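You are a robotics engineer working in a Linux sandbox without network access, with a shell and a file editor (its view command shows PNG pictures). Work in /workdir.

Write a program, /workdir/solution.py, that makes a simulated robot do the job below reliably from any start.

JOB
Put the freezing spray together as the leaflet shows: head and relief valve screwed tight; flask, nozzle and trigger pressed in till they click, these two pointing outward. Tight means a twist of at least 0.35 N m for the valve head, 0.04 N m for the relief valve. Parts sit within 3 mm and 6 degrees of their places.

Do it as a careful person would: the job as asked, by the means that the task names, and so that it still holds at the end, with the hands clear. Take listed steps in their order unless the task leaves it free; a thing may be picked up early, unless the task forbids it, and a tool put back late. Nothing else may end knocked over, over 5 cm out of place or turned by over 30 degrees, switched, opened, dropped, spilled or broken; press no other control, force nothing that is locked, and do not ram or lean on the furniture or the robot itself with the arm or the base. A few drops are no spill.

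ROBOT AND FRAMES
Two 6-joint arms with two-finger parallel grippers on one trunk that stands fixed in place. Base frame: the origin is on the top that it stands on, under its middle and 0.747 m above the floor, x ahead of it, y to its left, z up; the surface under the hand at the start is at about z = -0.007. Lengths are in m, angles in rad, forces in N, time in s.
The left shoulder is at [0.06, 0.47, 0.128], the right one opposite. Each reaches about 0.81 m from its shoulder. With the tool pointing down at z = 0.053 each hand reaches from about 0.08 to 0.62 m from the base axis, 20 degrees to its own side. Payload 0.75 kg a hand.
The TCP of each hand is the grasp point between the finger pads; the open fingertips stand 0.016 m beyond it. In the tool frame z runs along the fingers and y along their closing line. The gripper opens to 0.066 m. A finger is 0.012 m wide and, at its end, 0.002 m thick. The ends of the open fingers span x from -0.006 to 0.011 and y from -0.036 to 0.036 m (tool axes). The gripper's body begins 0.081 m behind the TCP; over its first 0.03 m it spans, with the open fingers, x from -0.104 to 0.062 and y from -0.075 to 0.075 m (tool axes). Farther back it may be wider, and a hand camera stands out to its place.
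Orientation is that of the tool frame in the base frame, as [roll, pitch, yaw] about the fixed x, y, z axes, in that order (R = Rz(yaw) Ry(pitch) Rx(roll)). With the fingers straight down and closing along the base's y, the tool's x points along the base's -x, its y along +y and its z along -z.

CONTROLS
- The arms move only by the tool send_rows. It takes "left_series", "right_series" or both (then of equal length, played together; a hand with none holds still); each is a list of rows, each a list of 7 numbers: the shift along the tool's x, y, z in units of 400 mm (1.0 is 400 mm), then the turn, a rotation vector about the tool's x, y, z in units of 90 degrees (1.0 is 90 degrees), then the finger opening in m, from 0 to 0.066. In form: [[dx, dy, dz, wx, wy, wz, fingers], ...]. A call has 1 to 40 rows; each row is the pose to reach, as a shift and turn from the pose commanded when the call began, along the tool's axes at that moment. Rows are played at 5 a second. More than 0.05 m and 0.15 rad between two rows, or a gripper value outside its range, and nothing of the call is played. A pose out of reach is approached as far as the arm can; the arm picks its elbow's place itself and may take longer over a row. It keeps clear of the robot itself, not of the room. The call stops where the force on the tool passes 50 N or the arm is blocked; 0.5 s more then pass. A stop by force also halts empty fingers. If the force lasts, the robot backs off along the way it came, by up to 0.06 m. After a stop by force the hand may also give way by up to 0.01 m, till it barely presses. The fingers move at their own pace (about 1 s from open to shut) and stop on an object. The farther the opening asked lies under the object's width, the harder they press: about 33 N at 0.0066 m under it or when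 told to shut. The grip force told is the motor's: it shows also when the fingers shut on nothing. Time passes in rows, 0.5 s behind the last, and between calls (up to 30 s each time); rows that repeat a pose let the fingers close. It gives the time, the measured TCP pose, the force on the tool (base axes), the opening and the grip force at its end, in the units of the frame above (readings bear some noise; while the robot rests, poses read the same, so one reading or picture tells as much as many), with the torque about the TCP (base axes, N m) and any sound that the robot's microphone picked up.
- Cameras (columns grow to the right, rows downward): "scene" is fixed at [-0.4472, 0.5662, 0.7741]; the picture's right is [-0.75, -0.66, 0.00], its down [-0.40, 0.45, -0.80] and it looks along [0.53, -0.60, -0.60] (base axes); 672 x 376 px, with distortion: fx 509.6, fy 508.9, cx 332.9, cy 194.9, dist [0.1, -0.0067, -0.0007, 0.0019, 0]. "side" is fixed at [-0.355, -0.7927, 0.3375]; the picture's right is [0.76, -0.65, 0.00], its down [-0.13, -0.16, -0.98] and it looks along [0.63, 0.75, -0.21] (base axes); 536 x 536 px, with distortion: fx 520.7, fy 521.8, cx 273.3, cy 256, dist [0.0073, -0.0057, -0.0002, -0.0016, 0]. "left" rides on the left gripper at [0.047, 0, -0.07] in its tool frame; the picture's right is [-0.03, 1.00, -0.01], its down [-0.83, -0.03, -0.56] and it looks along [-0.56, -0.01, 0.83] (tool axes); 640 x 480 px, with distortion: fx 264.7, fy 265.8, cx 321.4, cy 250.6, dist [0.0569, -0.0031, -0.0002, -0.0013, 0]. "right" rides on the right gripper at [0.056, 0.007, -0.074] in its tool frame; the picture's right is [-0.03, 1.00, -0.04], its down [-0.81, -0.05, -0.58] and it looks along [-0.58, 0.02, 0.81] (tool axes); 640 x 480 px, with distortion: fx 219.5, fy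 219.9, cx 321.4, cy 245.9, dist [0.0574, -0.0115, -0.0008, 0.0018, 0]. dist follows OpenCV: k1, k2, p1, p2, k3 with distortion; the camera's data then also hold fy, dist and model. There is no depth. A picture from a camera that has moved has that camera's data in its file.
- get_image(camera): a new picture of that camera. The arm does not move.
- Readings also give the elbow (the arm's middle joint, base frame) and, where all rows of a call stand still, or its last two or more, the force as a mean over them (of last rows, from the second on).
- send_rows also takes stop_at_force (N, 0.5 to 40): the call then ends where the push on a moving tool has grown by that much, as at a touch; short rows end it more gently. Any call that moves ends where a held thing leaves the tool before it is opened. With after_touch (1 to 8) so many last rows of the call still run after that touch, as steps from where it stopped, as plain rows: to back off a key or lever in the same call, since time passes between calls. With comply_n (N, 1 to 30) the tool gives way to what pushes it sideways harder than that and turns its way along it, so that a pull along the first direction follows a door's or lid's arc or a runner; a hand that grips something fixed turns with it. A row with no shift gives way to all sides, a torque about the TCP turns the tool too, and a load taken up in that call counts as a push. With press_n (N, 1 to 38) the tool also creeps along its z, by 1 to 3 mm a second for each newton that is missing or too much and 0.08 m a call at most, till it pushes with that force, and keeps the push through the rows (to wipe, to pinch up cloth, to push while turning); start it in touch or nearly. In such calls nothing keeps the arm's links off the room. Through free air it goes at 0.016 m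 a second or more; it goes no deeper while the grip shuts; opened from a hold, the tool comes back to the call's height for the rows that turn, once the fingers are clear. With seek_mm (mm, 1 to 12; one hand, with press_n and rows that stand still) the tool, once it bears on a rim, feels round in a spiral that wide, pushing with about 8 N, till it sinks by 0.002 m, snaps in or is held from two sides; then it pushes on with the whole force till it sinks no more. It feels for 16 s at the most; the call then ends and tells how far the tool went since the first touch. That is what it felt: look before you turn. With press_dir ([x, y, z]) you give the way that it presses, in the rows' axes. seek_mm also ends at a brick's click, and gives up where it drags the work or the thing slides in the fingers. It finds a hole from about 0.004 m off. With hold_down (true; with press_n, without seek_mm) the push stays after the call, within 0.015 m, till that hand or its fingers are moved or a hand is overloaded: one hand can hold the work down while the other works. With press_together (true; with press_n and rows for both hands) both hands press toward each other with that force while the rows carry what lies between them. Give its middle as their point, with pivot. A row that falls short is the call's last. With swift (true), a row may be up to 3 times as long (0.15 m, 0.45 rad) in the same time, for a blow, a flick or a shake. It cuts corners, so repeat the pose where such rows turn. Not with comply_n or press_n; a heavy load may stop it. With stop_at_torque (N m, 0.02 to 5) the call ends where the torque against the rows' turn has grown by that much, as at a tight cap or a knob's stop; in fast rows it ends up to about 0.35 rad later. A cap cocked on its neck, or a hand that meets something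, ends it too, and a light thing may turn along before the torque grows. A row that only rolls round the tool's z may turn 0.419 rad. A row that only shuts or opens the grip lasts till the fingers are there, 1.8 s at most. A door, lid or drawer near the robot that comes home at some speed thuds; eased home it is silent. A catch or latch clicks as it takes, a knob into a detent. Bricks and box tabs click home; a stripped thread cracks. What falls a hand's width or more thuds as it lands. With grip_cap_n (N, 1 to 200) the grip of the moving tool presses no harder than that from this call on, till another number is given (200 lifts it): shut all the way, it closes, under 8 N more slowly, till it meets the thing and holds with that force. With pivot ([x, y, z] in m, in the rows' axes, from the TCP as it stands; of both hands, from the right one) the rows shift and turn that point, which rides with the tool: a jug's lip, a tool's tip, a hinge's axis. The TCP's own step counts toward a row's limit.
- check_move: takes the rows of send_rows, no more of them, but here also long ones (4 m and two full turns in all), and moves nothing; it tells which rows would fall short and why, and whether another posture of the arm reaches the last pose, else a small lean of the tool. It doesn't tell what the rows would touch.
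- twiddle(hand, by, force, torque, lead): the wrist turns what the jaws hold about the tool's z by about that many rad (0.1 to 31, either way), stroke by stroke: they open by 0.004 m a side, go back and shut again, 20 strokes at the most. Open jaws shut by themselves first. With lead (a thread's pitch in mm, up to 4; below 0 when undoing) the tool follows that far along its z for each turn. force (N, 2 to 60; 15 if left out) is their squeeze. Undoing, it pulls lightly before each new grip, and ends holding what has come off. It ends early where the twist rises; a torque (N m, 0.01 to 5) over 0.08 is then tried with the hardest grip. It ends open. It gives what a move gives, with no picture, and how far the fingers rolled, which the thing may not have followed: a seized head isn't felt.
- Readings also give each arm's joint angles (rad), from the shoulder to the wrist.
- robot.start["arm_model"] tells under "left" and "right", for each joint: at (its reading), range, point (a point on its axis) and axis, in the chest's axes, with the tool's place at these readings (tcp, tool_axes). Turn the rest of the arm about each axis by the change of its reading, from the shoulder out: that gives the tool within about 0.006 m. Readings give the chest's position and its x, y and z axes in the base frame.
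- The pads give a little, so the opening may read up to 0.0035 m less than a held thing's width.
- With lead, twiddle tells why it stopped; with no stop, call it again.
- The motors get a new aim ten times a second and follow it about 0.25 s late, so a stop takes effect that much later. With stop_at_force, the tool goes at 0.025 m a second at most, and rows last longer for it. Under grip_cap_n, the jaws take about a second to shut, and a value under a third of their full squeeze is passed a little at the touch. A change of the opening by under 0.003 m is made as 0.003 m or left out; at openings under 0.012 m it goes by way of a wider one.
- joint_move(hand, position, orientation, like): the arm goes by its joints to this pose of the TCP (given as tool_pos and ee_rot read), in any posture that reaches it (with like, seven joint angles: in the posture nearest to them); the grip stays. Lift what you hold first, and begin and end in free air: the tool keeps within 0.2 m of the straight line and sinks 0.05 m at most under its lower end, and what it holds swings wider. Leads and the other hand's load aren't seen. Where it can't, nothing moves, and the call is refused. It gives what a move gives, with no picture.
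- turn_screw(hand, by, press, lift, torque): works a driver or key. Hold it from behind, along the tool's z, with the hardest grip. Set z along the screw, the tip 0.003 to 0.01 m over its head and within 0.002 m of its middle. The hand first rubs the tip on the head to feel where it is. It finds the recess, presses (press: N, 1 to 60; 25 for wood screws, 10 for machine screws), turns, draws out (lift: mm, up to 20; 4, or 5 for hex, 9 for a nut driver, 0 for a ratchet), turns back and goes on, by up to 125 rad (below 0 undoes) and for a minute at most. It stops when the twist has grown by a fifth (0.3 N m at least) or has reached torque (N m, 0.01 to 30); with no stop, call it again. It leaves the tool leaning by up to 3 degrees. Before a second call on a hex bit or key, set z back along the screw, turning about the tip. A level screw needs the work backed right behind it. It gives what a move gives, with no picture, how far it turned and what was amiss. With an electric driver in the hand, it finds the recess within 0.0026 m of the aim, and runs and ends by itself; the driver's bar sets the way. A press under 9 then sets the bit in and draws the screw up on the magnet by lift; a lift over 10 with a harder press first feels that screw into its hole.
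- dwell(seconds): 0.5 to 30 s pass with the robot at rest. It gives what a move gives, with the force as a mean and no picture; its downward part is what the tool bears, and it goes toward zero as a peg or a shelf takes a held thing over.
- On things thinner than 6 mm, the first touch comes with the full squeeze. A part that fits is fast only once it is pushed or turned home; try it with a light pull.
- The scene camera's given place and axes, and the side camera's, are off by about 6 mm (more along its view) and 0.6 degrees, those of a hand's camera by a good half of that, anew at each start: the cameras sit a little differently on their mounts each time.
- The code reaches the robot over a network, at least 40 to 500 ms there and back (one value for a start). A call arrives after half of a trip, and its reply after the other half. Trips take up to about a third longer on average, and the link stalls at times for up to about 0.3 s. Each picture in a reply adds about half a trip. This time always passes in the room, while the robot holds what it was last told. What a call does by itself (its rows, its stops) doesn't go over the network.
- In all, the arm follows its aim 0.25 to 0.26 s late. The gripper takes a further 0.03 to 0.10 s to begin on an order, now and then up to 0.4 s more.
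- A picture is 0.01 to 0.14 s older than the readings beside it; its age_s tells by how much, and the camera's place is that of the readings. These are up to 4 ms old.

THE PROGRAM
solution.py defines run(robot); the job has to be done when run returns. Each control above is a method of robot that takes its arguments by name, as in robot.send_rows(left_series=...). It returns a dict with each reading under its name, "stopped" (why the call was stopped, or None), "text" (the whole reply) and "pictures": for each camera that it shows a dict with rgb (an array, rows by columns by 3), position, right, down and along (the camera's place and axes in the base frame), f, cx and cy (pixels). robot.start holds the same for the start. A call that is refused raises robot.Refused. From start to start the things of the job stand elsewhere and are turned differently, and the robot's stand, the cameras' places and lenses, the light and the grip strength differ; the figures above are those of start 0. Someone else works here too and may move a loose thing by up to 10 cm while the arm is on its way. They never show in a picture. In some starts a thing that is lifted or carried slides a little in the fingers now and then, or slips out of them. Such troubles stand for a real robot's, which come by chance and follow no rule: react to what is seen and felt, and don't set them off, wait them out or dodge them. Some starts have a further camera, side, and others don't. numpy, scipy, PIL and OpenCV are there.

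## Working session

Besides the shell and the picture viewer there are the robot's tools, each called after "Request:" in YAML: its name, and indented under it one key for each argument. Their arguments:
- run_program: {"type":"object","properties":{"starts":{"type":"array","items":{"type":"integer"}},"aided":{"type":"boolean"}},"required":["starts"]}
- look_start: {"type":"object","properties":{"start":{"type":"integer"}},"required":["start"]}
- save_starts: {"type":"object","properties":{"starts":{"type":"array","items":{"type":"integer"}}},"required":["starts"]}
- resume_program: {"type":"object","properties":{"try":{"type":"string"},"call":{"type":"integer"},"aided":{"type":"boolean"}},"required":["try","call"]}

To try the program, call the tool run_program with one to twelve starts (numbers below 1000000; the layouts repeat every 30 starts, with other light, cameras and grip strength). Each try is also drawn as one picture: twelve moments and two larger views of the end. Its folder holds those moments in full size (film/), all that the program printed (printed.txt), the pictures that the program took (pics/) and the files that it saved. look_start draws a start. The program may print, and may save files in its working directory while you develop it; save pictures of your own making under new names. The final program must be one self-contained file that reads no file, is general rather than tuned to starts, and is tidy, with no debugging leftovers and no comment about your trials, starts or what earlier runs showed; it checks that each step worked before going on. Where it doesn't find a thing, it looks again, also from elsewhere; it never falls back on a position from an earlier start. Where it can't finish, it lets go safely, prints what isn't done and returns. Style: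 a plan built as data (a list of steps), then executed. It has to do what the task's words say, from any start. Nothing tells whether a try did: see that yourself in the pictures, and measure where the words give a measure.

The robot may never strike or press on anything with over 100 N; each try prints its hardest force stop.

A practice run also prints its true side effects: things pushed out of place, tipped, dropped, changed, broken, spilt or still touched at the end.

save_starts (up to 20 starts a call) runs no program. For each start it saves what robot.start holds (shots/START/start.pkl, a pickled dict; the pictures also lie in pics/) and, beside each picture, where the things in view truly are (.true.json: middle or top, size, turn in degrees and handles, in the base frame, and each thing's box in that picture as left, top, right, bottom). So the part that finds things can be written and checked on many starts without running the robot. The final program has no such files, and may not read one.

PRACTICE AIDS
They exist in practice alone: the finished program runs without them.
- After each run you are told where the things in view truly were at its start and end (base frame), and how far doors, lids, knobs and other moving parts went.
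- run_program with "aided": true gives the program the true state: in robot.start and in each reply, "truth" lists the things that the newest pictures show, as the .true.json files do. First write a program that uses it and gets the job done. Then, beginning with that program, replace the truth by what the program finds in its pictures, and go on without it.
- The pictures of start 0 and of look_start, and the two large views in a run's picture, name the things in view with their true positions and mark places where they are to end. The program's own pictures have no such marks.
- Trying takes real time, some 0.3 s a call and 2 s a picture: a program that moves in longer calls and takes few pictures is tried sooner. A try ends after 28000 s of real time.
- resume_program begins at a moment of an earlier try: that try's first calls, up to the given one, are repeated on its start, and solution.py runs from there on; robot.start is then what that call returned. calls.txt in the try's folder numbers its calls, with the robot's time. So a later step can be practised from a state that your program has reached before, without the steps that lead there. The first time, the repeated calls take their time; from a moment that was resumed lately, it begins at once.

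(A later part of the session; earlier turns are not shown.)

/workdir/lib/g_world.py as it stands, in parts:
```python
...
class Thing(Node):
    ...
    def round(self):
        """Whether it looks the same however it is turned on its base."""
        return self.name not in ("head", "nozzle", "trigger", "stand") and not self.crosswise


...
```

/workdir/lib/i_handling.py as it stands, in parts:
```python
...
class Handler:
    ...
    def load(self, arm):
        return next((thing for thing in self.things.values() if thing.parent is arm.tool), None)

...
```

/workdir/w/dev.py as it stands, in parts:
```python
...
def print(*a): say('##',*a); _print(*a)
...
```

Request:
run_program:
  starts: [330,337,339,341,343,345,347,353,356,359]
  aided: false

```text
start 330: the program ran to its end; ended at 918 s after 597 calls; force stops 0; side effects: none; picture: runs/097_start330/film.png
truly, at the start (base frame, m): spray foot middle [0.134, -0.01, 0.006], turned -97.0 degrees; insulating sleeve middle [0.205, 0.312, 0.031], turned -121.0 degrees; seal ring middle [0.104, -0.141, 0.011]; dip tube middle [0.171, -0.178, 0.057], turned -103.0 degrees; spray flask middle [0.213, 0.189, 0.056], turned -133.0 degrees; valve head middle [0.148, 0.131, 0.018], turned -88.0 degrees; relief valve middle [0.07, -0.227, 0.017], turned -145.0 degrees; spray nozzle middle [0.074, -0.296, 0.041], turned -100.0 degrees; spray trigger middle [0.15, -0.296, 0.037], turned 80.0 degrees; spray parts stand middle [0.123, -0.22, 0.045], turned -100.0 degrees
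truly, at the end (base frame, m): spray foot middle [0.133, -0.011, 0.006], turned -45.0 degrees; insulating sleeve middle [0.134, -0.01, 0.056], turned 159.0 degrees; seal ring middle [0.131, -0.012, 0.108]; dip tube middle [0.134, -0.011, 0.088], turned -52.0 degrees; spray flask middle [0.133, -0.011, 0.065], turned -82.0 degrees; valve head middle [0.133, -0.011, 0.134], turned -160.0 degrees; relief valve middle [0.133, -0.011, 0.162], turned -155.0 degrees; spray nozzle middle [0.091, -0.026, 0.167], turned -160.0 degrees; spray trigger middle [0.164, 0.0, 0.134], turned -160.0 degrees; spray parts stand middle [0.122, -0.222, 0.045], turned -100.0 degrees
The spray is put together.

start 337: the program ran to its end; ended at 1397 s after 944 calls; force stops 0; side effects: none; picture: runs/097_start337/film.png
truly, at the start (base frame, m): spray foot middle [0.154, -0.103, 0.009], turned 90.0 degrees; insulating sleeve middle [0.202, -0.357, 0.032], turned 133.0 degrees; seal ring middle [0.165, 0.04, 0.013]; dip tube middle [0.094, 0.063, 0.057], turned 171.0 degrees; spray flask middle [0.108, -0.245, 0.056], turned 113.0 degrees; valve head middle [0.216, -0.256, 0.019], turned 126.0 degrees; relief valve middle [0.146, 0.087, 0.019], turned -108.0 degrees; spray nozzle middle [0.159, 0.19, 0.042], turned 92.0 degrees; spray trigger middle [0.091, 0.188, 0.036], turned -86.0 degrees; spray parts stand middle [0.13, 0.111, 0.045], turned 92.0 degrees
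truly, at the end (base frame, m): spray foot middle [0.254, 0.002, 0.009], turned -94.0 degrees; insulating sleeve middle [0.254, 0.002, 0.056], turned -156.0 degrees; seal ring middle [0.255, 0.003, 0.104]; dip tube middle [0.255, 0.002, 0.086], turned -15.0 degrees; spray flask middle [0.254, 0.002, 0.064], turned 13.0 degrees; valve head middle [0.254, 0.002, 0.129], turned 165.0 degrees; relief valve middle [0.254, 0.002, 0.155], turned 89.0 degrees; spray nozzle middle [0.213, 0.013, 0.16], turned 166.0 degrees; spray trigger middle [0.284, -0.005, 0.129], turned 166.0 degrees; spray parts stand middle [0.13, 0.113, 0.045], turned 92.0 degrees
The spray is put together.

start 339: the program ran to its end; ended at 1181 s after 785 calls; force stops 0; side effects: w cryo grip is still touched; w cryo nozzle is still touched; picture: runs/097_start339/film.png
truly, at the start (base frame, m): spray foot middle [0.137, 0.076, 0.008], turned -57.0 degrees; insulating sleeve middle [0.196, 0.359, 0.031], turned -69.0 degrees; seal ring middle [0.181, -0.056, 0.012]; dip tube middle [0.25, -0.079, 0.057], turned 10.0 degrees; spray flask middle [0.106, 0.229, 0.056], turned -95.0 degrees; valve head middle [-0.027, 0.133, 0.019], turned -54.0 degrees; relief valve middle [0.178, -0.119, 0.018], turned -55.0 degrees; spray nozzle middle [0.188, -0.212, 0.041], turned -86.0 degrees; spray trigger middle [0.259, -0.194, 0.037], turned 94.0 degrees; leaflet middle [0.41, 0.223, 0.127], turned -87.0 degrees; spray parts stand middle [0.215, -0.13, 0.045], turned -86.0 degrees
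truly, at the end (base frame, m): spray foot middle [0.122, 0.029, 0.004], turned -90.0 degrees; insulating sleeve middle [0.122, 0.029, 0.05], turned -15.0 degrees; seal ring middle [0.122, 0.03, 0.102]; dip tube middle [0.122, 0.028, 0.084], turned 11.0 degrees; spray flask middle [0.122, 0.029, 0.061], turned -98.0 degrees; valve head middle [0.122, 0.028, 0.128], turned -170.0 degrees; relief valve middle [0.122, 0.028, 0.155], turned -128.0 degrees; spray nozzle middle [0.078, 0.022, 0.159], turned -172.0 degrees; spray trigger middle [0.152, 0.034, 0.128], turned -171.0 degrees; spray parts stand middle [0.214, -0.132, 0.045], turned -86.0 degrees; leaflet middle [0.41, 0.223, 0.127], turned -87.0 degrees
Setback (press the trigger on, pointing outward): the trigger caught on its way in
Setback (press the nozzle on, pointing outward): a move was refused: row 1 steps farther than a row can; nothing moved
Setback (press the nozzle on, pointing outward): a move was refused: row 1 steps farther than a row can; nothing moved
Setback (press the nozzle on, pointing outward): a move was refused: row 1 steps farther than a row can; nothing moved
Setback (press the nozzle on, pointing outward): a move was refused: row 1 steps farther than a row can; nothing moved
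Setback (press the nozzle on, pointing outward): a move was refused: row 1 steps farther than a row can; nothing moved
Setback (press the nozzle on, pointing outward): a move was refused: row 1 steps farther than a row can; nothing moved
Not done: press the nozzle on, pointing outward; check that the valve head is still tight; clear the hands and check the spray

start 341: the program ran to its end; ended at 1267 s after 906 calls; force stops 0; side effects: none; picture: runs/097_start341/film.png
truly, at the start (base frame, m): spray foot middle [0.171, 0.113, 0.011], turned -119.0 degrees; insulating sleeve middle [0.156, 0.304, 0.034], turned -75.0 degrees; seal ring middle [0.033, -0.165, 0.016]; dip tube middle [0.106, -0.178, 0.06], turned 147.0 degrees; spray flask middle [0.227, 0.222, 0.059], turned -64.0 degrees; valve head middle [0.151, 0.211, 0.022], turned -60.0 degrees; relief valve middle [0.026, -0.231, 0.021], turned -139.0 degrees; spray nozzle middle [0.064, -0.321, 0.045], turned 55.0 degrees; spray trigger middle [0.127, -0.291, 0.041], turned 100.0 degrees; leaflet middle [0.403, 0.07, 0.13], turned -89.0 degrees; spray parts stand middle [0.077, -0.232, 0.048], turned -80.0 degrees; drying beads tub middle [0.43, -0.608, 0.042], turned -87.0 degrees
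truly, at the end (base frame, m): spray foot middle [0.12, -0.021, 0.011], turned 86.0 degrees; insulating sleeve middle [0.121, -0.021, 0.059], turned -16.0 degrees; seal ring middle [0.121, -0.022, 0.108]; dip tube middle [0.121, -0.021, 0.09], turned -42.0 degrees; spray flask middle [0.12, -0.021, 0.067], turned 100.0 degrees; valve head middle [0.12, -0.021, 0.134], turned 11.0 degrees; relief valve middle [0.12, -0.021, 0.16], turned -152.0 degrees; spray nozzle middle [0.163, -0.013, 0.165], turned 13.0 degrees; spray trigger middle [0.09, -0.027, 0.133], turned 12.0 degrees; spray parts stand middle [0.076, -0.233, 0.048], turned -80.0 degrees; drying beads tub middle [0.43, -0.608, 0.042], turned -87.0 degrees; leaflet middle [0.403, 0.07, 0.13], turned -89.0 degrees
Setback (press the nozzle on, pointing outward): the nozzle caught on its way in
The spray is put together.

start 343: the program ran to its end; ended at 1034 s after 698 calls; force stops 0; side effects: none; picture: runs/097_start343/film.png
truly, at the start (base frame, m): spray foot middle [0.183, 0.085, 0.01], turned -84.0 degrees; insulating sleeve middle [0.104, 0.341, 0.034], turned -92.0 degrees; seal ring middle [0.183, -0.14, 0.015]; dip tube middle [0.23, -0.192, 0.06], turned -83.0 degrees; spray flask middle [0.21, 0.269, 0.059], turned -88.0 degrees; valve head middle [0.045, 0.274, 0.021], turned -45.0 degrees; relief valve middle [0.159, -0.197, 0.02], turned -85.0 degrees; spray nozzle middle [0.105, -0.283, 0.045], turned -46.0 degrees; spray trigger middle [0.172, -0.293, 0.04], turned 60.0 degrees; leaflet middle [0.411, 0.169, 0.13], turned -85.0 degrees; spray parts stand middle [0.173, -0.215, 0.048], turned -120.0 degrees; drying beads tub middle [0.55, -0.467,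 0.043], turned -58.0 degrees
truly, at the end (base frame, m): spray foot middle [0.114, -0.005, 0.01], turned -179.0 degrees; insulating sleeve middle [0.114, -0.004, 0.059], turned -157.0 degrees; seal ring middle [0.114, -0.004, 0.109]; dip tube middle [0.113, -0.005, 0.09], turned 145.0 degrees; spray flask middle [0.114, -0.005, 0.067], turned 138.0 degrees; valve head middle [0.114, -0.005, 0.134], turned -171.0 degrees; relief valve middle [0.114, -0.005, 0.162], turned -163.0 degrees; spray nozzle middle [0.048, 0.008, 0.003], turned -98.0 degrees; spray trigger middle [0.145, 0.0, 0.134], turned -171.0 degrees; spray parts stand middle [0.172, -0.217, 0.048], turned -120.0 degrees; leaflet middle [0.411, 0.169, 0.13], turned -85.0 degrees; drying beads tub middle [0.55, -0.467, 0.043], turned -58.0 degrees
Setback (press the nozzle on, pointing outward): the nozzle does not point outward
Setback (press the nozzle on, pointing outward): the nozzle is not where it was
Setback (press the nozzle on, pointing outward): a move was refused: row 1 steps farther than a row can; nothing moved
Setback (press the nozzle on, pointing outward): a move was refused: row 1 steps farther than a row can; nothing moved
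Setback (press the nozzle on, pointing outward): a move was refused: row 1 steps farther than a row can; nothing moved
Setback (press the nozzle on, pointing outward): a move was refused: row 1 steps farther than a row can; nothing moved
Not done: press the nozzle on, pointing outward; check that the valve head is still tight; clear the hands and check the spray

start 345: the program ran to its end; ended at 1644 s after 1079 calls; force stops 0; side effects: none; picture: runs/097_start345/film.png
truly, at the start (base frame, m): spray foot middle [0.185, 0.06, 0.006], turned -97.0 degrees; insulating sleeve middle [0.037, 0.271, 0.029], turned -115.0 degrees; seal ring middle [0.108, -0.092, 0.01]; dip tube middle [0.164, -0.133, 0.056], turned 5.0 degrees; spray flask middle [0.174, 0.251, 0.055], turned -69.0 degrees; valve head middle [0.014, 0.128, 0.017], turned -106.0 degrees; relief valve middle [0.084, -0.166, 0.016], turned -122.0 degrees; spray nozzle middle [0.058, -0.237, 0.04], turned -106.0 degrees; spray trigger middle [0.132, -0.245, 0.036], turned 74.0 degrees; leaflet middle [0.493, 0.003, 0.134], turned -85.0 degrees; spray parts stand middle [0.114, -0.169, 0.043], turned -106.0 degrees; drying beads tub middle [0.607, -0.502, 0.038], turned -115.0 degrees
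truly, at the end (base frame, m): spray foot middle [0.177, 0.01, 0.006], turned 14.0 degrees; insulating sleeve middle [0.177, 0.011, 0.055], turned -45.0 degrees; seal ring middle [0.179, 0.011, 0.105]; dip tube middle [0.177, 0.01, 0.086], turned 96.0 degrees; spray flask middle [0.177, 0.01, 0.062], turned 20.0 degrees; valve head middle [0.177, 0.01, 0.13], turned -161.0 degrees; relief valve middle [0.177, 0.01, 0.157], turned 19.0 degrees; spray nozzle middle [0.135, -0.004, 0.162], turned -160.0 degrees; spray trigger middle [0.207, 0.021, 0.13], turned -160.0 degrees; spray parts stand middle [0.113, -0.17, 0.043], turned -106.0 degrees
The spray is put together.

start 347: the program ran to its end; ended at 1185 s after 848 calls; force stops 0; side effects: none; picture: runs/097_start347/film.png
truly, at the start (base frame, m): spray foot middle [0.164, 0.03, 0.007], turned -88.0 degrees; insulating sleeve middle [0.117, 0.318, 0.031], turned -124.0 degrees; seal ring middle [0.247, -0.117, 0.012]; dip tube middle [0.315, -0.113, 0.057], turned 87.0 degrees; spray flask middle [0.263, 0.197, 0.057], turned -85.0 degrees; valve head middle [0.168, 0.179, 0.018], turned -83.0 degrees; relief valve middle [0.252, -0.185, 0.017], turned -116.0 degrees; spray nozzle middle [0.24, -0.272, 0.042], turned -90.0 degrees; spray trigger middle [0.319, -0.245, 0.037], turned 109.0 degrees; leaflet middle [0.467, 0.094, 0.124], turned -90.0 degrees; spray parts stand middle [0.276, -0.189, 0.046], turned -90.0 degrees
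truly, at the end (base frame, m): spray foot middle [0.125, -0.011, 0.007], turned 38.0 degrees; insulating sleeve middle [0.126, -0.01, 0.057], turned -63.0 degrees; seal ring middle [0.126, -0.011, 0.109]; dip tube middle [0.125, -0.011, 0.089], turned 170.0 degrees; spray flask middle [0.125, -0.011, 0.065], turned 2.0 degrees; valve head middle [0.125, -0.011, 0.135], turned -168.0 degrees; relief valve middle [0.125, -0.011, 0.163], turned 158.0 degrees; spray nozzle middle [0.08, -0.021, 0.167], turned -166.0 degrees; spray trigger middle [0.157, -0.004, 0.135], turned -169.0 degrees; spray parts stand middle [0.274, -0.19, 0.046], turned -90.0 degrees; leaflet middle [0.467, 0.094, 0.124], turned -90.0 degrees
Setback (hang the dip tube into the flask): the tube has not gone home
The spray is put together.

start 353: the program ran to its end; ended at 1469 s after 906 calls; force stops 0; side effects: none; picture: runs/097_start353/film.png
truly, at the start (base frame, m): spray foot middle [0.189, 0.094, 0.005], turned -61.0 degrees; insulating sleeve middle [0.097, 0.328, 0.028], turned -98.0 degrees; seal ring middle [0.168, -0.066, 0.01]; dip tube middle [0.239, -0.072, 0.053], turned 100.0 degrees; spray flask middle [0.274, 0.212, 0.052], turned -108.0 degrees; valve head middle [0.003, 0.257, 0.016], turned -120.0 degrees; relief valve middle [0.142, -0.144, 0.015], turned 169.0 degrees; spray nozzle middle [0.153, -0.228, 0.038], turned 170.0 degrees; spray trigger middle [0.23, -0.206, 0.034], turned 89.0 degrees; leaflet middle [0.405, 0.213, 0.116], turned -87.0 degrees; spray parts stand middle [0.194, -0.14, 0.042], turned -91.0 degrees; drying beads tub middle [0.573, -0.443, 0.038], turned -150.0 degrees
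truly, at the end (base frame, m): spray foot middle [0.126, 0.026, 0.005], turned 144.0 degrees; insulating sleeve middle [0.125, 0.026, 0.052], turned -151.0 degrees; seal ring middle [0.125, 0.027, 0.1]; dip tube middle [0.127, 0.026, 0.082], turned -33.0 degrees; spray flask middle [0.126, 0.026, 0.06], turned 112.0 degrees; valve head middle [0.126, 0.026, 0.125], turned -164.0 degrees; relief valve middle [0.126, 0.026, 0.151], turned 68.0 degrees; spray nozzle middle [0.085, 0.014, 0.156], turned -164.0 degrees; spray trigger middle [0.155, 0.034, 0.125], turned -166.0 degrees; leaflet middle [0.405, 0.213, 0.116], turned -87.0 degrees; spray parts stand middle [0.191, -0.141, 0.042], turned -91.0 degrees; drying beads tub middle [0.573, -0.443, 0.038], turned -150.0 degrees
Setback (stand the foot where both hands reach it): the foot is not where it was
The spray is put together.

start 356: the program ran to its end; ended at 1572 s after 1033 calls; force stops 0; side effects: none; picture: runs/097_start356/film.png
truly, at the start (base frame, m): spray foot middle [0.223, 0.113, 0.007], turned -77.0 degrees; insulating sleeve middle [0.194, 0.393, 0.03], turned -119.0 degrees; seal ring middle [0.269, -0.007, 0.011]; dip tube middle [0.322, -0.079, 0.055], turned -35.0 degrees; spray flask middle [0.257, 0.214, 0.055], turned -91.0 degrees; valve head middle [0.067, 0.283, 0.018], turned -30.0 degrees; relief valve middle [0.256, -0.061, 0.017], turned 7.0 degrees; spray nozzle middle [0.201, -0.148, 0.041], turned 84.0 degrees; spray trigger middle [0.279, -0.174, 0.036], turned 63.0 degrees; spray parts stand middle [0.267, -0.087, 0.044], turned -111.0 degrees; leaflet middle [0.477, 0.082, 0.12], turned -92.0 degrees
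truly, at the end (base frame, m): spray foot middle [0.126, -0.012, 0.007], turned 24.0 degrees; insulating sleeve middle [0.126, -0.012, 0.055], turned 142.0 degrees; seal ring middle [0.124, -0.011, 0.104]; dip tube middle [0.125, -0.012, 0.086], turned 40.0 degrees; spray flask middle [0.126, -0.012, 0.063], turned -15.0 degrees; valve head middle [0.126, -0.012, 0.13], turned -152.0 degrees; relief valve middle [0.126, -0.012, 0.157], turned -5.0 degrees; spray nozzle middle [0.218, -0.25, 0.0], turned -77.0 degrees; spray trigger middle [0.153, 0.003, 0.13], turned -151.0 degrees; spray parts stand middle [0.27, -0.085, 0.044], turned -110.0 degrees; leaflet middle [0.477, 0.082, 0.12], turned -92.0 degrees
Setback (press the nozzle on, pointing outward): the nozzle caught on its way in
Setback (press the nozzle on, pointing outward): the right arm does not reach
Setback (press the nozzle on, pointing outward): the right arm does not reach
Setback (press the nozzle on, pointing outward): the right arm does not reach
Setback (press the nozzle on, pointing outward): the right arm does not reach
Setback (press the nozzle on, pointing outward): the right arm does not reach
Not done: press the nozzle on, pointing outward; check that the valve head is still tight; clear the hands and check the spray

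start 359: the program ran to its end; ended at 1016 s after 703 calls; force stops 0; side effects: none; picture: runs/097_start359/film.png
truly, at the start (base frame, m): spray foot middle [0.046, 0.102, 0.006], turned -100.0 degrees; insulating sleeve middle [0.006, 0.313, 0.03], turned -120.0 degrees; seal ring middle [0.087, -0.122, 0.011]; dip tube middle [0.158, -0.147, 0.057], turned -85.0 degrees; spray flask middle [0.223, 0.218, 0.056], turned -88.0 degrees; valve head middle [0.256, 0.324, 0.017], turned -40.0 degrees; relief valve middle [0.066, -0.205, 0.016], turned -88.0 degrees; spray nozzle middle [0.093, -0.283, 0.041], turned -86.0 degrees; spray trigger middle [0.171, -0.272, 0.036], turned 85.0 degrees; leaflet middle [0.415, 0.048, 0.12], turned -91.0 degrees; spray parts stand middle [0.122, -0.199, 0.044], turned -86.0 degrees; drying beads tub middle [0.349, -0.614, 0.038], turned -74.0 degrees
truly, at the end (base frame, m): spray foot middle [0.135, -0.011, 0.006], turned 148.0 degrees; insulating sleeve middle [0.135, -0.011, 0.056], turned -38.0 degrees; seal ring middle [0.135, -0.013, 0.106]; dip tube middle [0.135, -0.012, 0.087], turned 139.0 degrees; spray flask middle [0.135, -0.011, 0.064], turned 135.0 degrees; valve head middle [0.135, -0.011, 0.132], turned 27.0 degrees; relief valve middle [0.135, -0.011, 0.16], turned 13.0 degrees; spray nozzle middle [0.175, 0.01, 0.165], turned 29.0 degrees; spray trigger middle [0.107, -0.026, 0.132], turned 28.0 degrees; spray parts stand middle [0.121, -0.201, 0.044], turned -86.0 degrees; drying beads tub middle [0.349, -0.614, 0.038], turned -74.0 degrees; leaflet middle [0.415, 0.048, 0.12], turned -91.0 degrees
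The spray is put together.
```

```bash
cd /workdir; for s in 339 343 356; do echo == $s; ls runs/097_start$s; ls runs/097_start$s/pics | tail -4; tail -70 runs/097_start$s/calls.txt | cut -c1-200; done
```

```text
== 339
calls.txt
film
film.png
pics
printed.txt
solution.py
791_right.json
791_right.png
793_right.json
793_right.png
703 1080.2 s send_rows
704 1081.3 s send_rows
705 1082.5 s send_rows
706 1083.8 s send_rows
707 1085.2 s send_rows
708 1086.6 s send_rows
709 1087.9 s send_rows
710 1089.3 s send_rows
711 1090.8 s send_rows
712 1092.6 s send_rows
713 1097.8 s send_rows
714 1099.3 s send_rows
715 1099.6 s get_image
716 1103.7 s send_rows
717 1104.7 s joint_move
718 1104.9 s get_image
719 1107.2 s send_rows
720 1107.5 s get_image
721 1109.0 s send_rows
722 1110.2 s send_rows
723 1111.3 s send_rows
724 1112.5 s send_rows
725 1113.7 s send_rows
726 1115.4 s send_rows
727 1115.7 s get_image
728 1117.1 s send_rows
729 1118.2 s send_rows
730 1119.8 s send_rows
731 1120.0 s get_image
732 1122.4 s send_rows
733 1122.6 s get_image
734 1127.2 s send_rows
735 1127.5 s get_image
736 1131.4 s send_rows
737 1131.6 s get_image
738 1134.2 s send_rows
739 1134.4 s get_image
740 1136.5 s send_rows
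741 1137.7 s send_rows
742 1138.9 s send_rows
743 1140.0 s send_rows
744 1141.2 s send_rows
745 1142.3 s send_rows
746 1143.5 s send_rows
747 1144.7 s send_rows
748 1145.8 s send_rows
749 1147.0 s send_rows
750 1148.1 s send_rows
751 1149.3 s send_rows
752 1150.4 s send_rows
753 1151.6 s send_rows
754 1152.8 s send_rows
755 1153.9 s send_rows
756 1155.3 s send_rows
757 1156.6 s send_rows
758 1158.0 s send_rows
759 1159.3 s send_rows
760 1160.7 s send_rows
761 1162.0 s send_rows
762 1163.4 s send_rows
763 1164.8 s send_rows
764 1166.1 s send_rows
765 1167.5 s send_rows
766 1168.8 s send_rows
767 1170.4 s send_rows
768 1172.3 s send_rows
769 1174.3 s send_rows
770 1176.2 s send_rows
771 1178.1 s send_rows
772 1180.0 s send_rows
== 343
calls.txt
film
film.png
pics
printed.txt
solution.py
733_right.json
733_right.png
736_right.json
736_right.png
625 896.6 s send_rows
626 896.7 s get_image
627 902.2 s send_rows
628 902.2 s get_image
629 904.1 s send_rows
630 904.2 s get_image
631 906.1 s send_rows
632 906.2 s get_image
633 908.0 s send_rows
634 908.1 s get_image
635 936.7 s send_rows
636 937.5 s joint_move
637 937.6 s get_image
638 939.8 s send_rows
639 940.7 s joint_move
640 940.8 s get_image
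641 941.8 s send_rows
642 942.6 s joint_move
643 943.9 s send_rows
644 945.3 s send_rows
645 947.4 s send_rows
646 949.1 s send_rows
647 950.9 s send_rows
648 959.2 s send_rows
649 960.0 s joint_move
650 960.1 s get_image
651 962.4 s send_rows
652 963.2 s joint_move
653 963.3 s get_image
654 964.3 s send_rows
655 965.2 s joint_move
656 966.5 s send_rows
657 967.9 s send_rows
658 969.9 s send_rows
659 971.7 s send_rows
660 973.5 s send_rows
661 981.7 s send_rows
662 982.5 s joint_move
663 982.6 s get_image
664 984.8 s send_rows
665 985.6 s joint_move
666 985.7 s get_image
667 986.8 s send_rows
668 987.6 s joint_move
669 989.0 s send_rows
670 990.4 s send_rows
671 992.6 s send_rows
672 994.4 s send_rows
673 996.2 s send_rows
674 1004.4 s send_rows
675 1005.2 s joint_move
676 1005.3 s get_image
677 1007.6 s send_rows
678 1008.5 s joint_move
679 1008.6 s get_image
680 1009.6 s send_rows
681 1010.4 s joint_move
682 1011.7 s send_rows
683 1013.1 s send_rows
684 1015.1 s send_rows
685 1016.9 s send_rows
686 1020.6 s send_rows
687 1022.2 s send_rows
688 1023.2 s send_rows
689 1024.2 s send_rows
690 1025.4 s send_rows
691 1026.8 s send_rows
692 1028.2 s send_rows
693 1030.2 s send_rows
694 1033.6 s joint_move
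== 356
calls.txt
film
film.png
pics
printed.txt
solution.py
988_right.json
988_right.png
998_right.json
998_right.png
964 1476.2 s send_rows
965 1477.3 s send_rows
966 1478.4 s send_rows
967 1479.5 s send_rows
968 1480.5 s send_rows
969 1480.7 s get_image
970 1482.8 s send_rows
971 1483.9 s send_rows
972 1485.0 s send_rows
973 1486.1 s send_rows
974 1487.2 s send_rows
975 1488.3 s send_rows
976 1489.4 s send_rows
977 1490.5 s send_rows
978 1490.6 s get_image
979 1492.6 s send_rows
980 1493.7 s send_rows
981 1494.8 s send_rows
982 1495.9 s send_rows
983 1497.0 s send_rows
984 1498.1 s send_rows
985 1499.2 s send_rows
986 1500.3 s send_rows
987 1501.4 s send_rows
988 1502.5 s send_rows
989 1503.5 s send_rows
990 1504.6 s send_rows
991 1505.7 s send_rows
992 1506.8 s send_rows
993 1507.9 s send_rows
994 1509.0 s send_rows
995 1509.2 s get_image
996 1511.5 s send_rows
997 1513.2 s send_rows
998 1515.1 s send_rows
999 1516.6 s send_rows
1000 1518.5 s send_rows
1001 1519.9 s send_rows
1002 1521.8 s send_rows
1003 1523.2 s send_rows
1004 1525.2 s send_rows
1005 1526.6 s send_rows
1006 1528.5 s send_rows
1007 1530.0 s send_rows
1008 1531.8 s send_rows
1009 1537.0 s send_rows
1010 1538.0 s send_rows
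1011 1539.1 s send_rows
1012 1540.2 s send_rows
1013 1541.3 s send_rows
1014 1542.4 s send_rows
1015 1543.6 s send_rows
1016 1544.7 s send_rows
1017 1545.8 s send_rows
1018 1546.9 s send_rows
1019 1548.0 s send_rows
1020 1549.1 s send_rows
1021 1550.2 s send_rows
1022 1551.3 s send_rows
1023 1552.4 s send_rows
1024 1553.9 s send_rows
1025 1555.4 s send_rows
1026 1558.1 s send_rows
1027 1560.7 s send_rows
1028 1562.0 s send_rows
1029 1563.4 s send_rows
1030 1564.9 s send_rows
1031 1566.4 s send_rows
1032 1568.5 s send_rows
1033 1572.0 s joint_move
```

```bash
cd /workdir && cat w/pv.py; ls -la --time-style=full-iso runs/097_start*/printed.txt; ls runs/097_start339/pics | head -12
```

```text
# pv.py run cols crop(1/0) n...   pictures by log index
exec(open('/workdir/w/ld.py').read())
L,_,_=load('/workdir/runs/'+sys.argv[1]); cols=int(sys.argv[2]); crop=float(sys.argv[3]); tl=[]
for n in sys.argv[4:]:
    if ':' in n: r,n=n.split(':'); L=load('/workdir/runs/'+r)[0]
    im=cv2.imread(list(L[int(n)]['pictures'].values())[-1]['file'])[::-1,::-1]; w,h=int(320*crop),int(240*crop); cy=min(280,480-h)
    im=cv2.resize((255*(im[cy-h:cy+h,320-w:320+w]/255)**.75).astype(np.uint8),(400,300),interpolation=cv2.INTER_AREA if crop>.75 else cv2.INTER_CUBIC); cv2.putText(im,n,(5,18),0,.55,(0,255,255),1); tl.append(im)
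sheet(tl,cols)
-rw-r--r-- 1 agent agent  27 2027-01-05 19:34:51.971932533 +0000 runs/097_start330/printed.txt
-rw-r--r-- 1 agent agent  27 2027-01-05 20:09:03.601854435 +0000 runs/097_start337/printed.txt
-rw-r--r-- 1 agent agent 924 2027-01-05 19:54:57.815168936 +0000 runs/097_start339/printed.txt
-rw-r--r-- 1 agent agent 108 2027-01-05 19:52:26.024378501 +0000 runs/097_start341/printed.txt
-rw-r--r-- 1 agent agent 766 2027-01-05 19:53:56.865300864 +0000 runs/097_start343/printed.txt
-rw-r--r-- 1 agent agent  27 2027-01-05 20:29:13.692444358 +0000 runs/097_start345/printed.txt
-rw-r--r-- 1 agent agent  98 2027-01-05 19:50:00.523538961 +0000 runs/097_start347/printed.txt
-rw-r--r-- 1 agent agent 108 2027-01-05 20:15:34.795816498 +0000 runs/097_start353/printed.txt
-rw-r--r-- 1 agent agent 598 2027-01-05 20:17:49.374175915 +0000 runs/097_start356/printed.txt
-rw-r--r-- 1 agent agent  27 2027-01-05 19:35:35.703497617 +0000 runs/097_start359/printed.txt
000_left.json
000_left.png
000_right.json
000_right.png
000_scene.json
000_scene.png
000_side.json
000_side.png
008_left.json
008_left.png
010_left.json
010_left.png
```

```bash
cd /workdir && cat > w/pq.py <<'E'
import sys,glob,os,json,cv2,numpy as np
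run,cols,crop,a,b=sys.argv[1],int(sys.argv[2]),float(sys.argv[3]),int(sys.argv[4]),int(sys.argv[5]) or None
F=sorted(glob.glob(f'/workdir/runs/{run}/pics/*.png'),key=lambda f:int(os.path.basename(f).split('_')[0]))[a:b]; tl=[]
for f in F:
    im=cv2.imread(f)[::-1,::-1]; w,h=int(320*crop),int(240*crop); cy=min(280,480-h)
    im=cv2.resize((255*(im[cy-h:cy+h,320-w:320+w]/255)**.75).astype(np.uint8),(400,300),interpolation=cv2.INTER_AREA if crop>.75 else cv2.INTER_CUBIC); n=os.path.basename(f)[:-4]; cv2.putText(im,n,(5,18),0,.55,(0,255,255),1); tl.append(im)
    j=json.load(open(f[:-3]+'json')); print(n,np.round(np.array(j['position'])*1000),'yaw',round(np.degrees(np.arctan2(j['right'][1],j['right'][0]))-90))
while len(tl)%cols: tl.append(tl[0]*0)
cv2.imwrite(sys.argv[6],np.vstack([np.hstack(tl[i:i+cols]) for i in range(0,len(tl),cols)]))
E
cat runs/097_start356/pics/998_right.json; python w/pq.py 097_start356 4 .6 -16 0 w/a.png; python w/pq.py 097_start343 5 .6 -32 -7 w/b.png; python w/pq.py 097_start339 5 .6 -25 0 w/c.png; tail -14 runs/097_start339/calls.txt; sed -n '555,625p' runs/097_start343/calls.txt | awk '{printf "%s %s %s; ",$1,$2,substr($4,1,1)}'; echo; sed -n '900,964p' runs/097_start356/calls.txt | awk '{printf "%s %s %s; ",$1,$2,substr($4,1,1)}'
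```

```text
{"position": [0.1533, -0.0016, 0.2657], "right": [0.4052, -0.9113, 0.0729], "down": [-0.7852, -0.3061, 0.5382], "along": [-0.4683, -0.2753, -0.8397], "f": 199.0, "cx": 331.0, "cy": 241.4, "fy": 199.2, "dist": [0.0679, -0.0066, 0.0002, -0.0016, 0], "model": "radial", "age_s": 0.099}940_right [186.  16. 252.] yaw -154
964_right [ 102. -148.  267.] yaw 81
967_right [ 166. -218.  201.] yaw 83
969_right [ 164. -218.  164.] yaw 83
975_right [ 166. -218.  132.] yaw 84
979_right [ 167. -217.  129.] yaw 84
981_right [ 166. -216.  152.] yaw 84
984_right [199. -48. 280.] yaw -156
986_right [151.  -4. 296.] yaw -156
988_right [153.  -4. 271.] yaw -156
998_right [153.  -2. 266.] yaw -156
1008_right [152.  -2. 270.] yaw -156
1018_right [152.  -4. 265.] yaw -155
1029_right [152.  -3. 266.] yaw -156
1038_right [152.  -5. 266.] yaw -156
1056_right [151.  -2. 269.] yaw -156
582_right [ 119. -303.  206.] yaw -232
585_right [ 140. -283.  208.] yaw -232
588_right [ 119. -303.  208.] yaw -232
590_right [ 140. -285.  168.] yaw -232
593_right [ 138. -283.  139.] yaw -233
599_right [ 139. -283.  136.] yaw -233
601_right [ 138. -284.  159.] yaw -232
605_right [ 38. -77. 283.] yaw 2
607_right [ 46. -14. 302.] yaw 2
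609_right [ 47. -13. 275.] yaw 2
618_right [ 49. -14. 272.] yaw 2
636_right [ 50. -12. 279.] yaw 3
654_right [ 51. -12. 246.] yaw 3
656_right [ 50. -10. 246.] yaw 2
658_right [ 50.  -9. 246.] yaw 0
660_right [ 50.  -8. 246.] yaw -1
662_right [ 50.  -6. 246.] yaw -3
664_right [ 51.  -5. 246.] yaw -5
672_right [ 44. -24. 322.] yaw 5
677_right [ 44. -31. 330.] yaw 5
680_right [ 174. -428.  289.] yaw 85
682_right [ 173. -329.  289.] yaw 85
684_right [ 173. -229.  290.] yaw 85
686_right [ 172. -127.  292.] yaw 85
689_right [ 52. -77. 255.] yaw 79
645_right [177.  54. 254.] yaw -173
660_right [178.  53. 257.] yaw -173
668_right [178.  53. 258.] yaw -173
681_right [178.  57. 256.] yaw -173
688_right [ 270. -217.  168.] yaw -267
692_right [ 269. -218.  158.] yaw -268
701_right [ 267. -216.  156.] yaw -268
718_right [ 269. -217.  177.] yaw -268
721_right [ 270. -222.  218.] yaw -268
723_right [ 268. -225.  178.] yaw -268
728_right [ 269. -225.  146.] yaw -268
732_right [ 270. -226.  143.] yaw -268
734_right [ 271. -226.  166.] yaw -268
736_right [216.  -1. 259.] yaw -175
738_right [183.  41. 277.] yaw -176
740_right [185.  56. 253.] yaw -176
769_right [ 104. -106.  267.] yaw 79
772_right [ 195. -228.  208.] yaw -268
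774_right [ 197. -229.  166.] yaw -268
781_right [ 197. -231.  135.] yaw -267
785_right [ 197. -231.  132.] yaw -267
787_right [ 197. -232.  154.] yaw -268
789_right [ 45. -44. 269.] yaw 5
791_right [ 48.   5. 286.] yaw 4
793_right [ 49.  17. 262.] yaw 4
759 1159.3 s send_rows
760 1160.7 s send_rows
761 1162.0 s send_rows
762 1163.4 s send_rows
763 1164.8 s send_rows
764 1166.1 s send_rows
765 1167.5 s send_rows
766 1168.8 s send_rows
767 1170.4 s send_rows
768 1172.3 s send_rows
769 1174.3 s send_rows
770 1176.2 s send_rows
771 1178.1 s send_rows
772 1180.0 s send_rows
555 812.4 g; 556 816.0 s; 557 816.2 g; 558 818.4 s; 559 818.5 g; 560 820.3 s; 561 821.3 s; 562 822.3 s; 563 823.3 s; 564 824.3 s; 565 825.3 s; 566 826.3 s; 567 827.3 s; 568 827.4 g; 569 829.8 s; 570 830.9 s; 571 831.9 s; 572 832.9 s; 573 833.9 s; 574 834.9 s; 575 835.9 s; 576 836.9 s; 577 838.0 s; 578 839.2 s; 579 840.4 s; 580 841.5 s; 581 842.8 s; 582 844.0 s; 583 845.3 s; 584 846.9 s; 585 848.7 s; 586 848.8 g; 587 851.4 s; 588 852.4 s; 589 853.6 s; 590 854.6 s; 591 855.6 s; 592 856.6 s; 593 857.6 s; 594 858.6 s; 595 859.6 s; 596 860.6 s; 597 861.6 s; 598 862.6 s; 599 863.8 s; 600 864.8 s; 601 865.8 s; 602 866.8 s; 603 866.8 g; 604 868.9 s; 605 869.0 g; 606 871.1 s; 607 871.2 g; 608 873.4 s; 609 873.5 g; 610 875.6 s; 611 875.7 g; 612 877.8 s; 613 877.9 g; 614 880.1 s; 615 881.3 s; 616 882.7 s; 617 884.3 s; 618 886.1 s; 619 888.0 s; 620 888.9 j; 621 888.9 g; 622 892.0 s; 623 893.4 s; 624 895.2 s; 625 896.6 s; 
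900 1393.1 s; 901 1394.6 s; 902 1396.5 s; 903 1401.6 s; 904 1403.2 s; 905 1403.3 g; 906 1406.3 s; 907 1407.2 j; 908 1407.4 g; 909 1409.5 s; 910 1409.7 g; 911 1411.2 s; 912 1412.2 s; 913 1413.3 s; 914 1414.4 s; 915 1416.1 s; 916 1416.3 g; 917 1417.6 s; 918 1419.1 s; 919 1419.3 g; 920 1421.6 s; 921 1421.8 g; 922 1423.4 s; 923 1428.5 s; 924 1428.8 g; 925 1432.8 s; 926 1433.0 g; 927 1435.2 s; 928 1435.4 g; 929 1437.3 s; 930 1438.4 s; 931 1439.5 s; 932 1440.6 s; 933 1441.7 s; 934 1442.7 s; 935 1443.8 s; 936 1444.9 s; 937 1446.0 s; 938 1446.2 g; 939 1448.5 s; 940 1449.6 s; 941 1450.7 s; 942 1451.9 s; 943 1453.0 s; 944 1454.1 s; 945 1455.2 s; 946 1456.3 s; 947 1457.4 s; 948 1457.5 g; 949 1459.7 s; 950 1460.8 s; 951 1461.9 s; 952 1463.0 s; 953 1464.1 s; 954 1465.2 s; 955 1466.3 s; 956 1467.3 s; 957 1468.4 s; 958 1468.6 g; 959 1470.7 s; 960 1471.8 s; 961 1472.9 s; 962 1474.0 s; 963 1475.1 s; 964 1476.2 s; 
```

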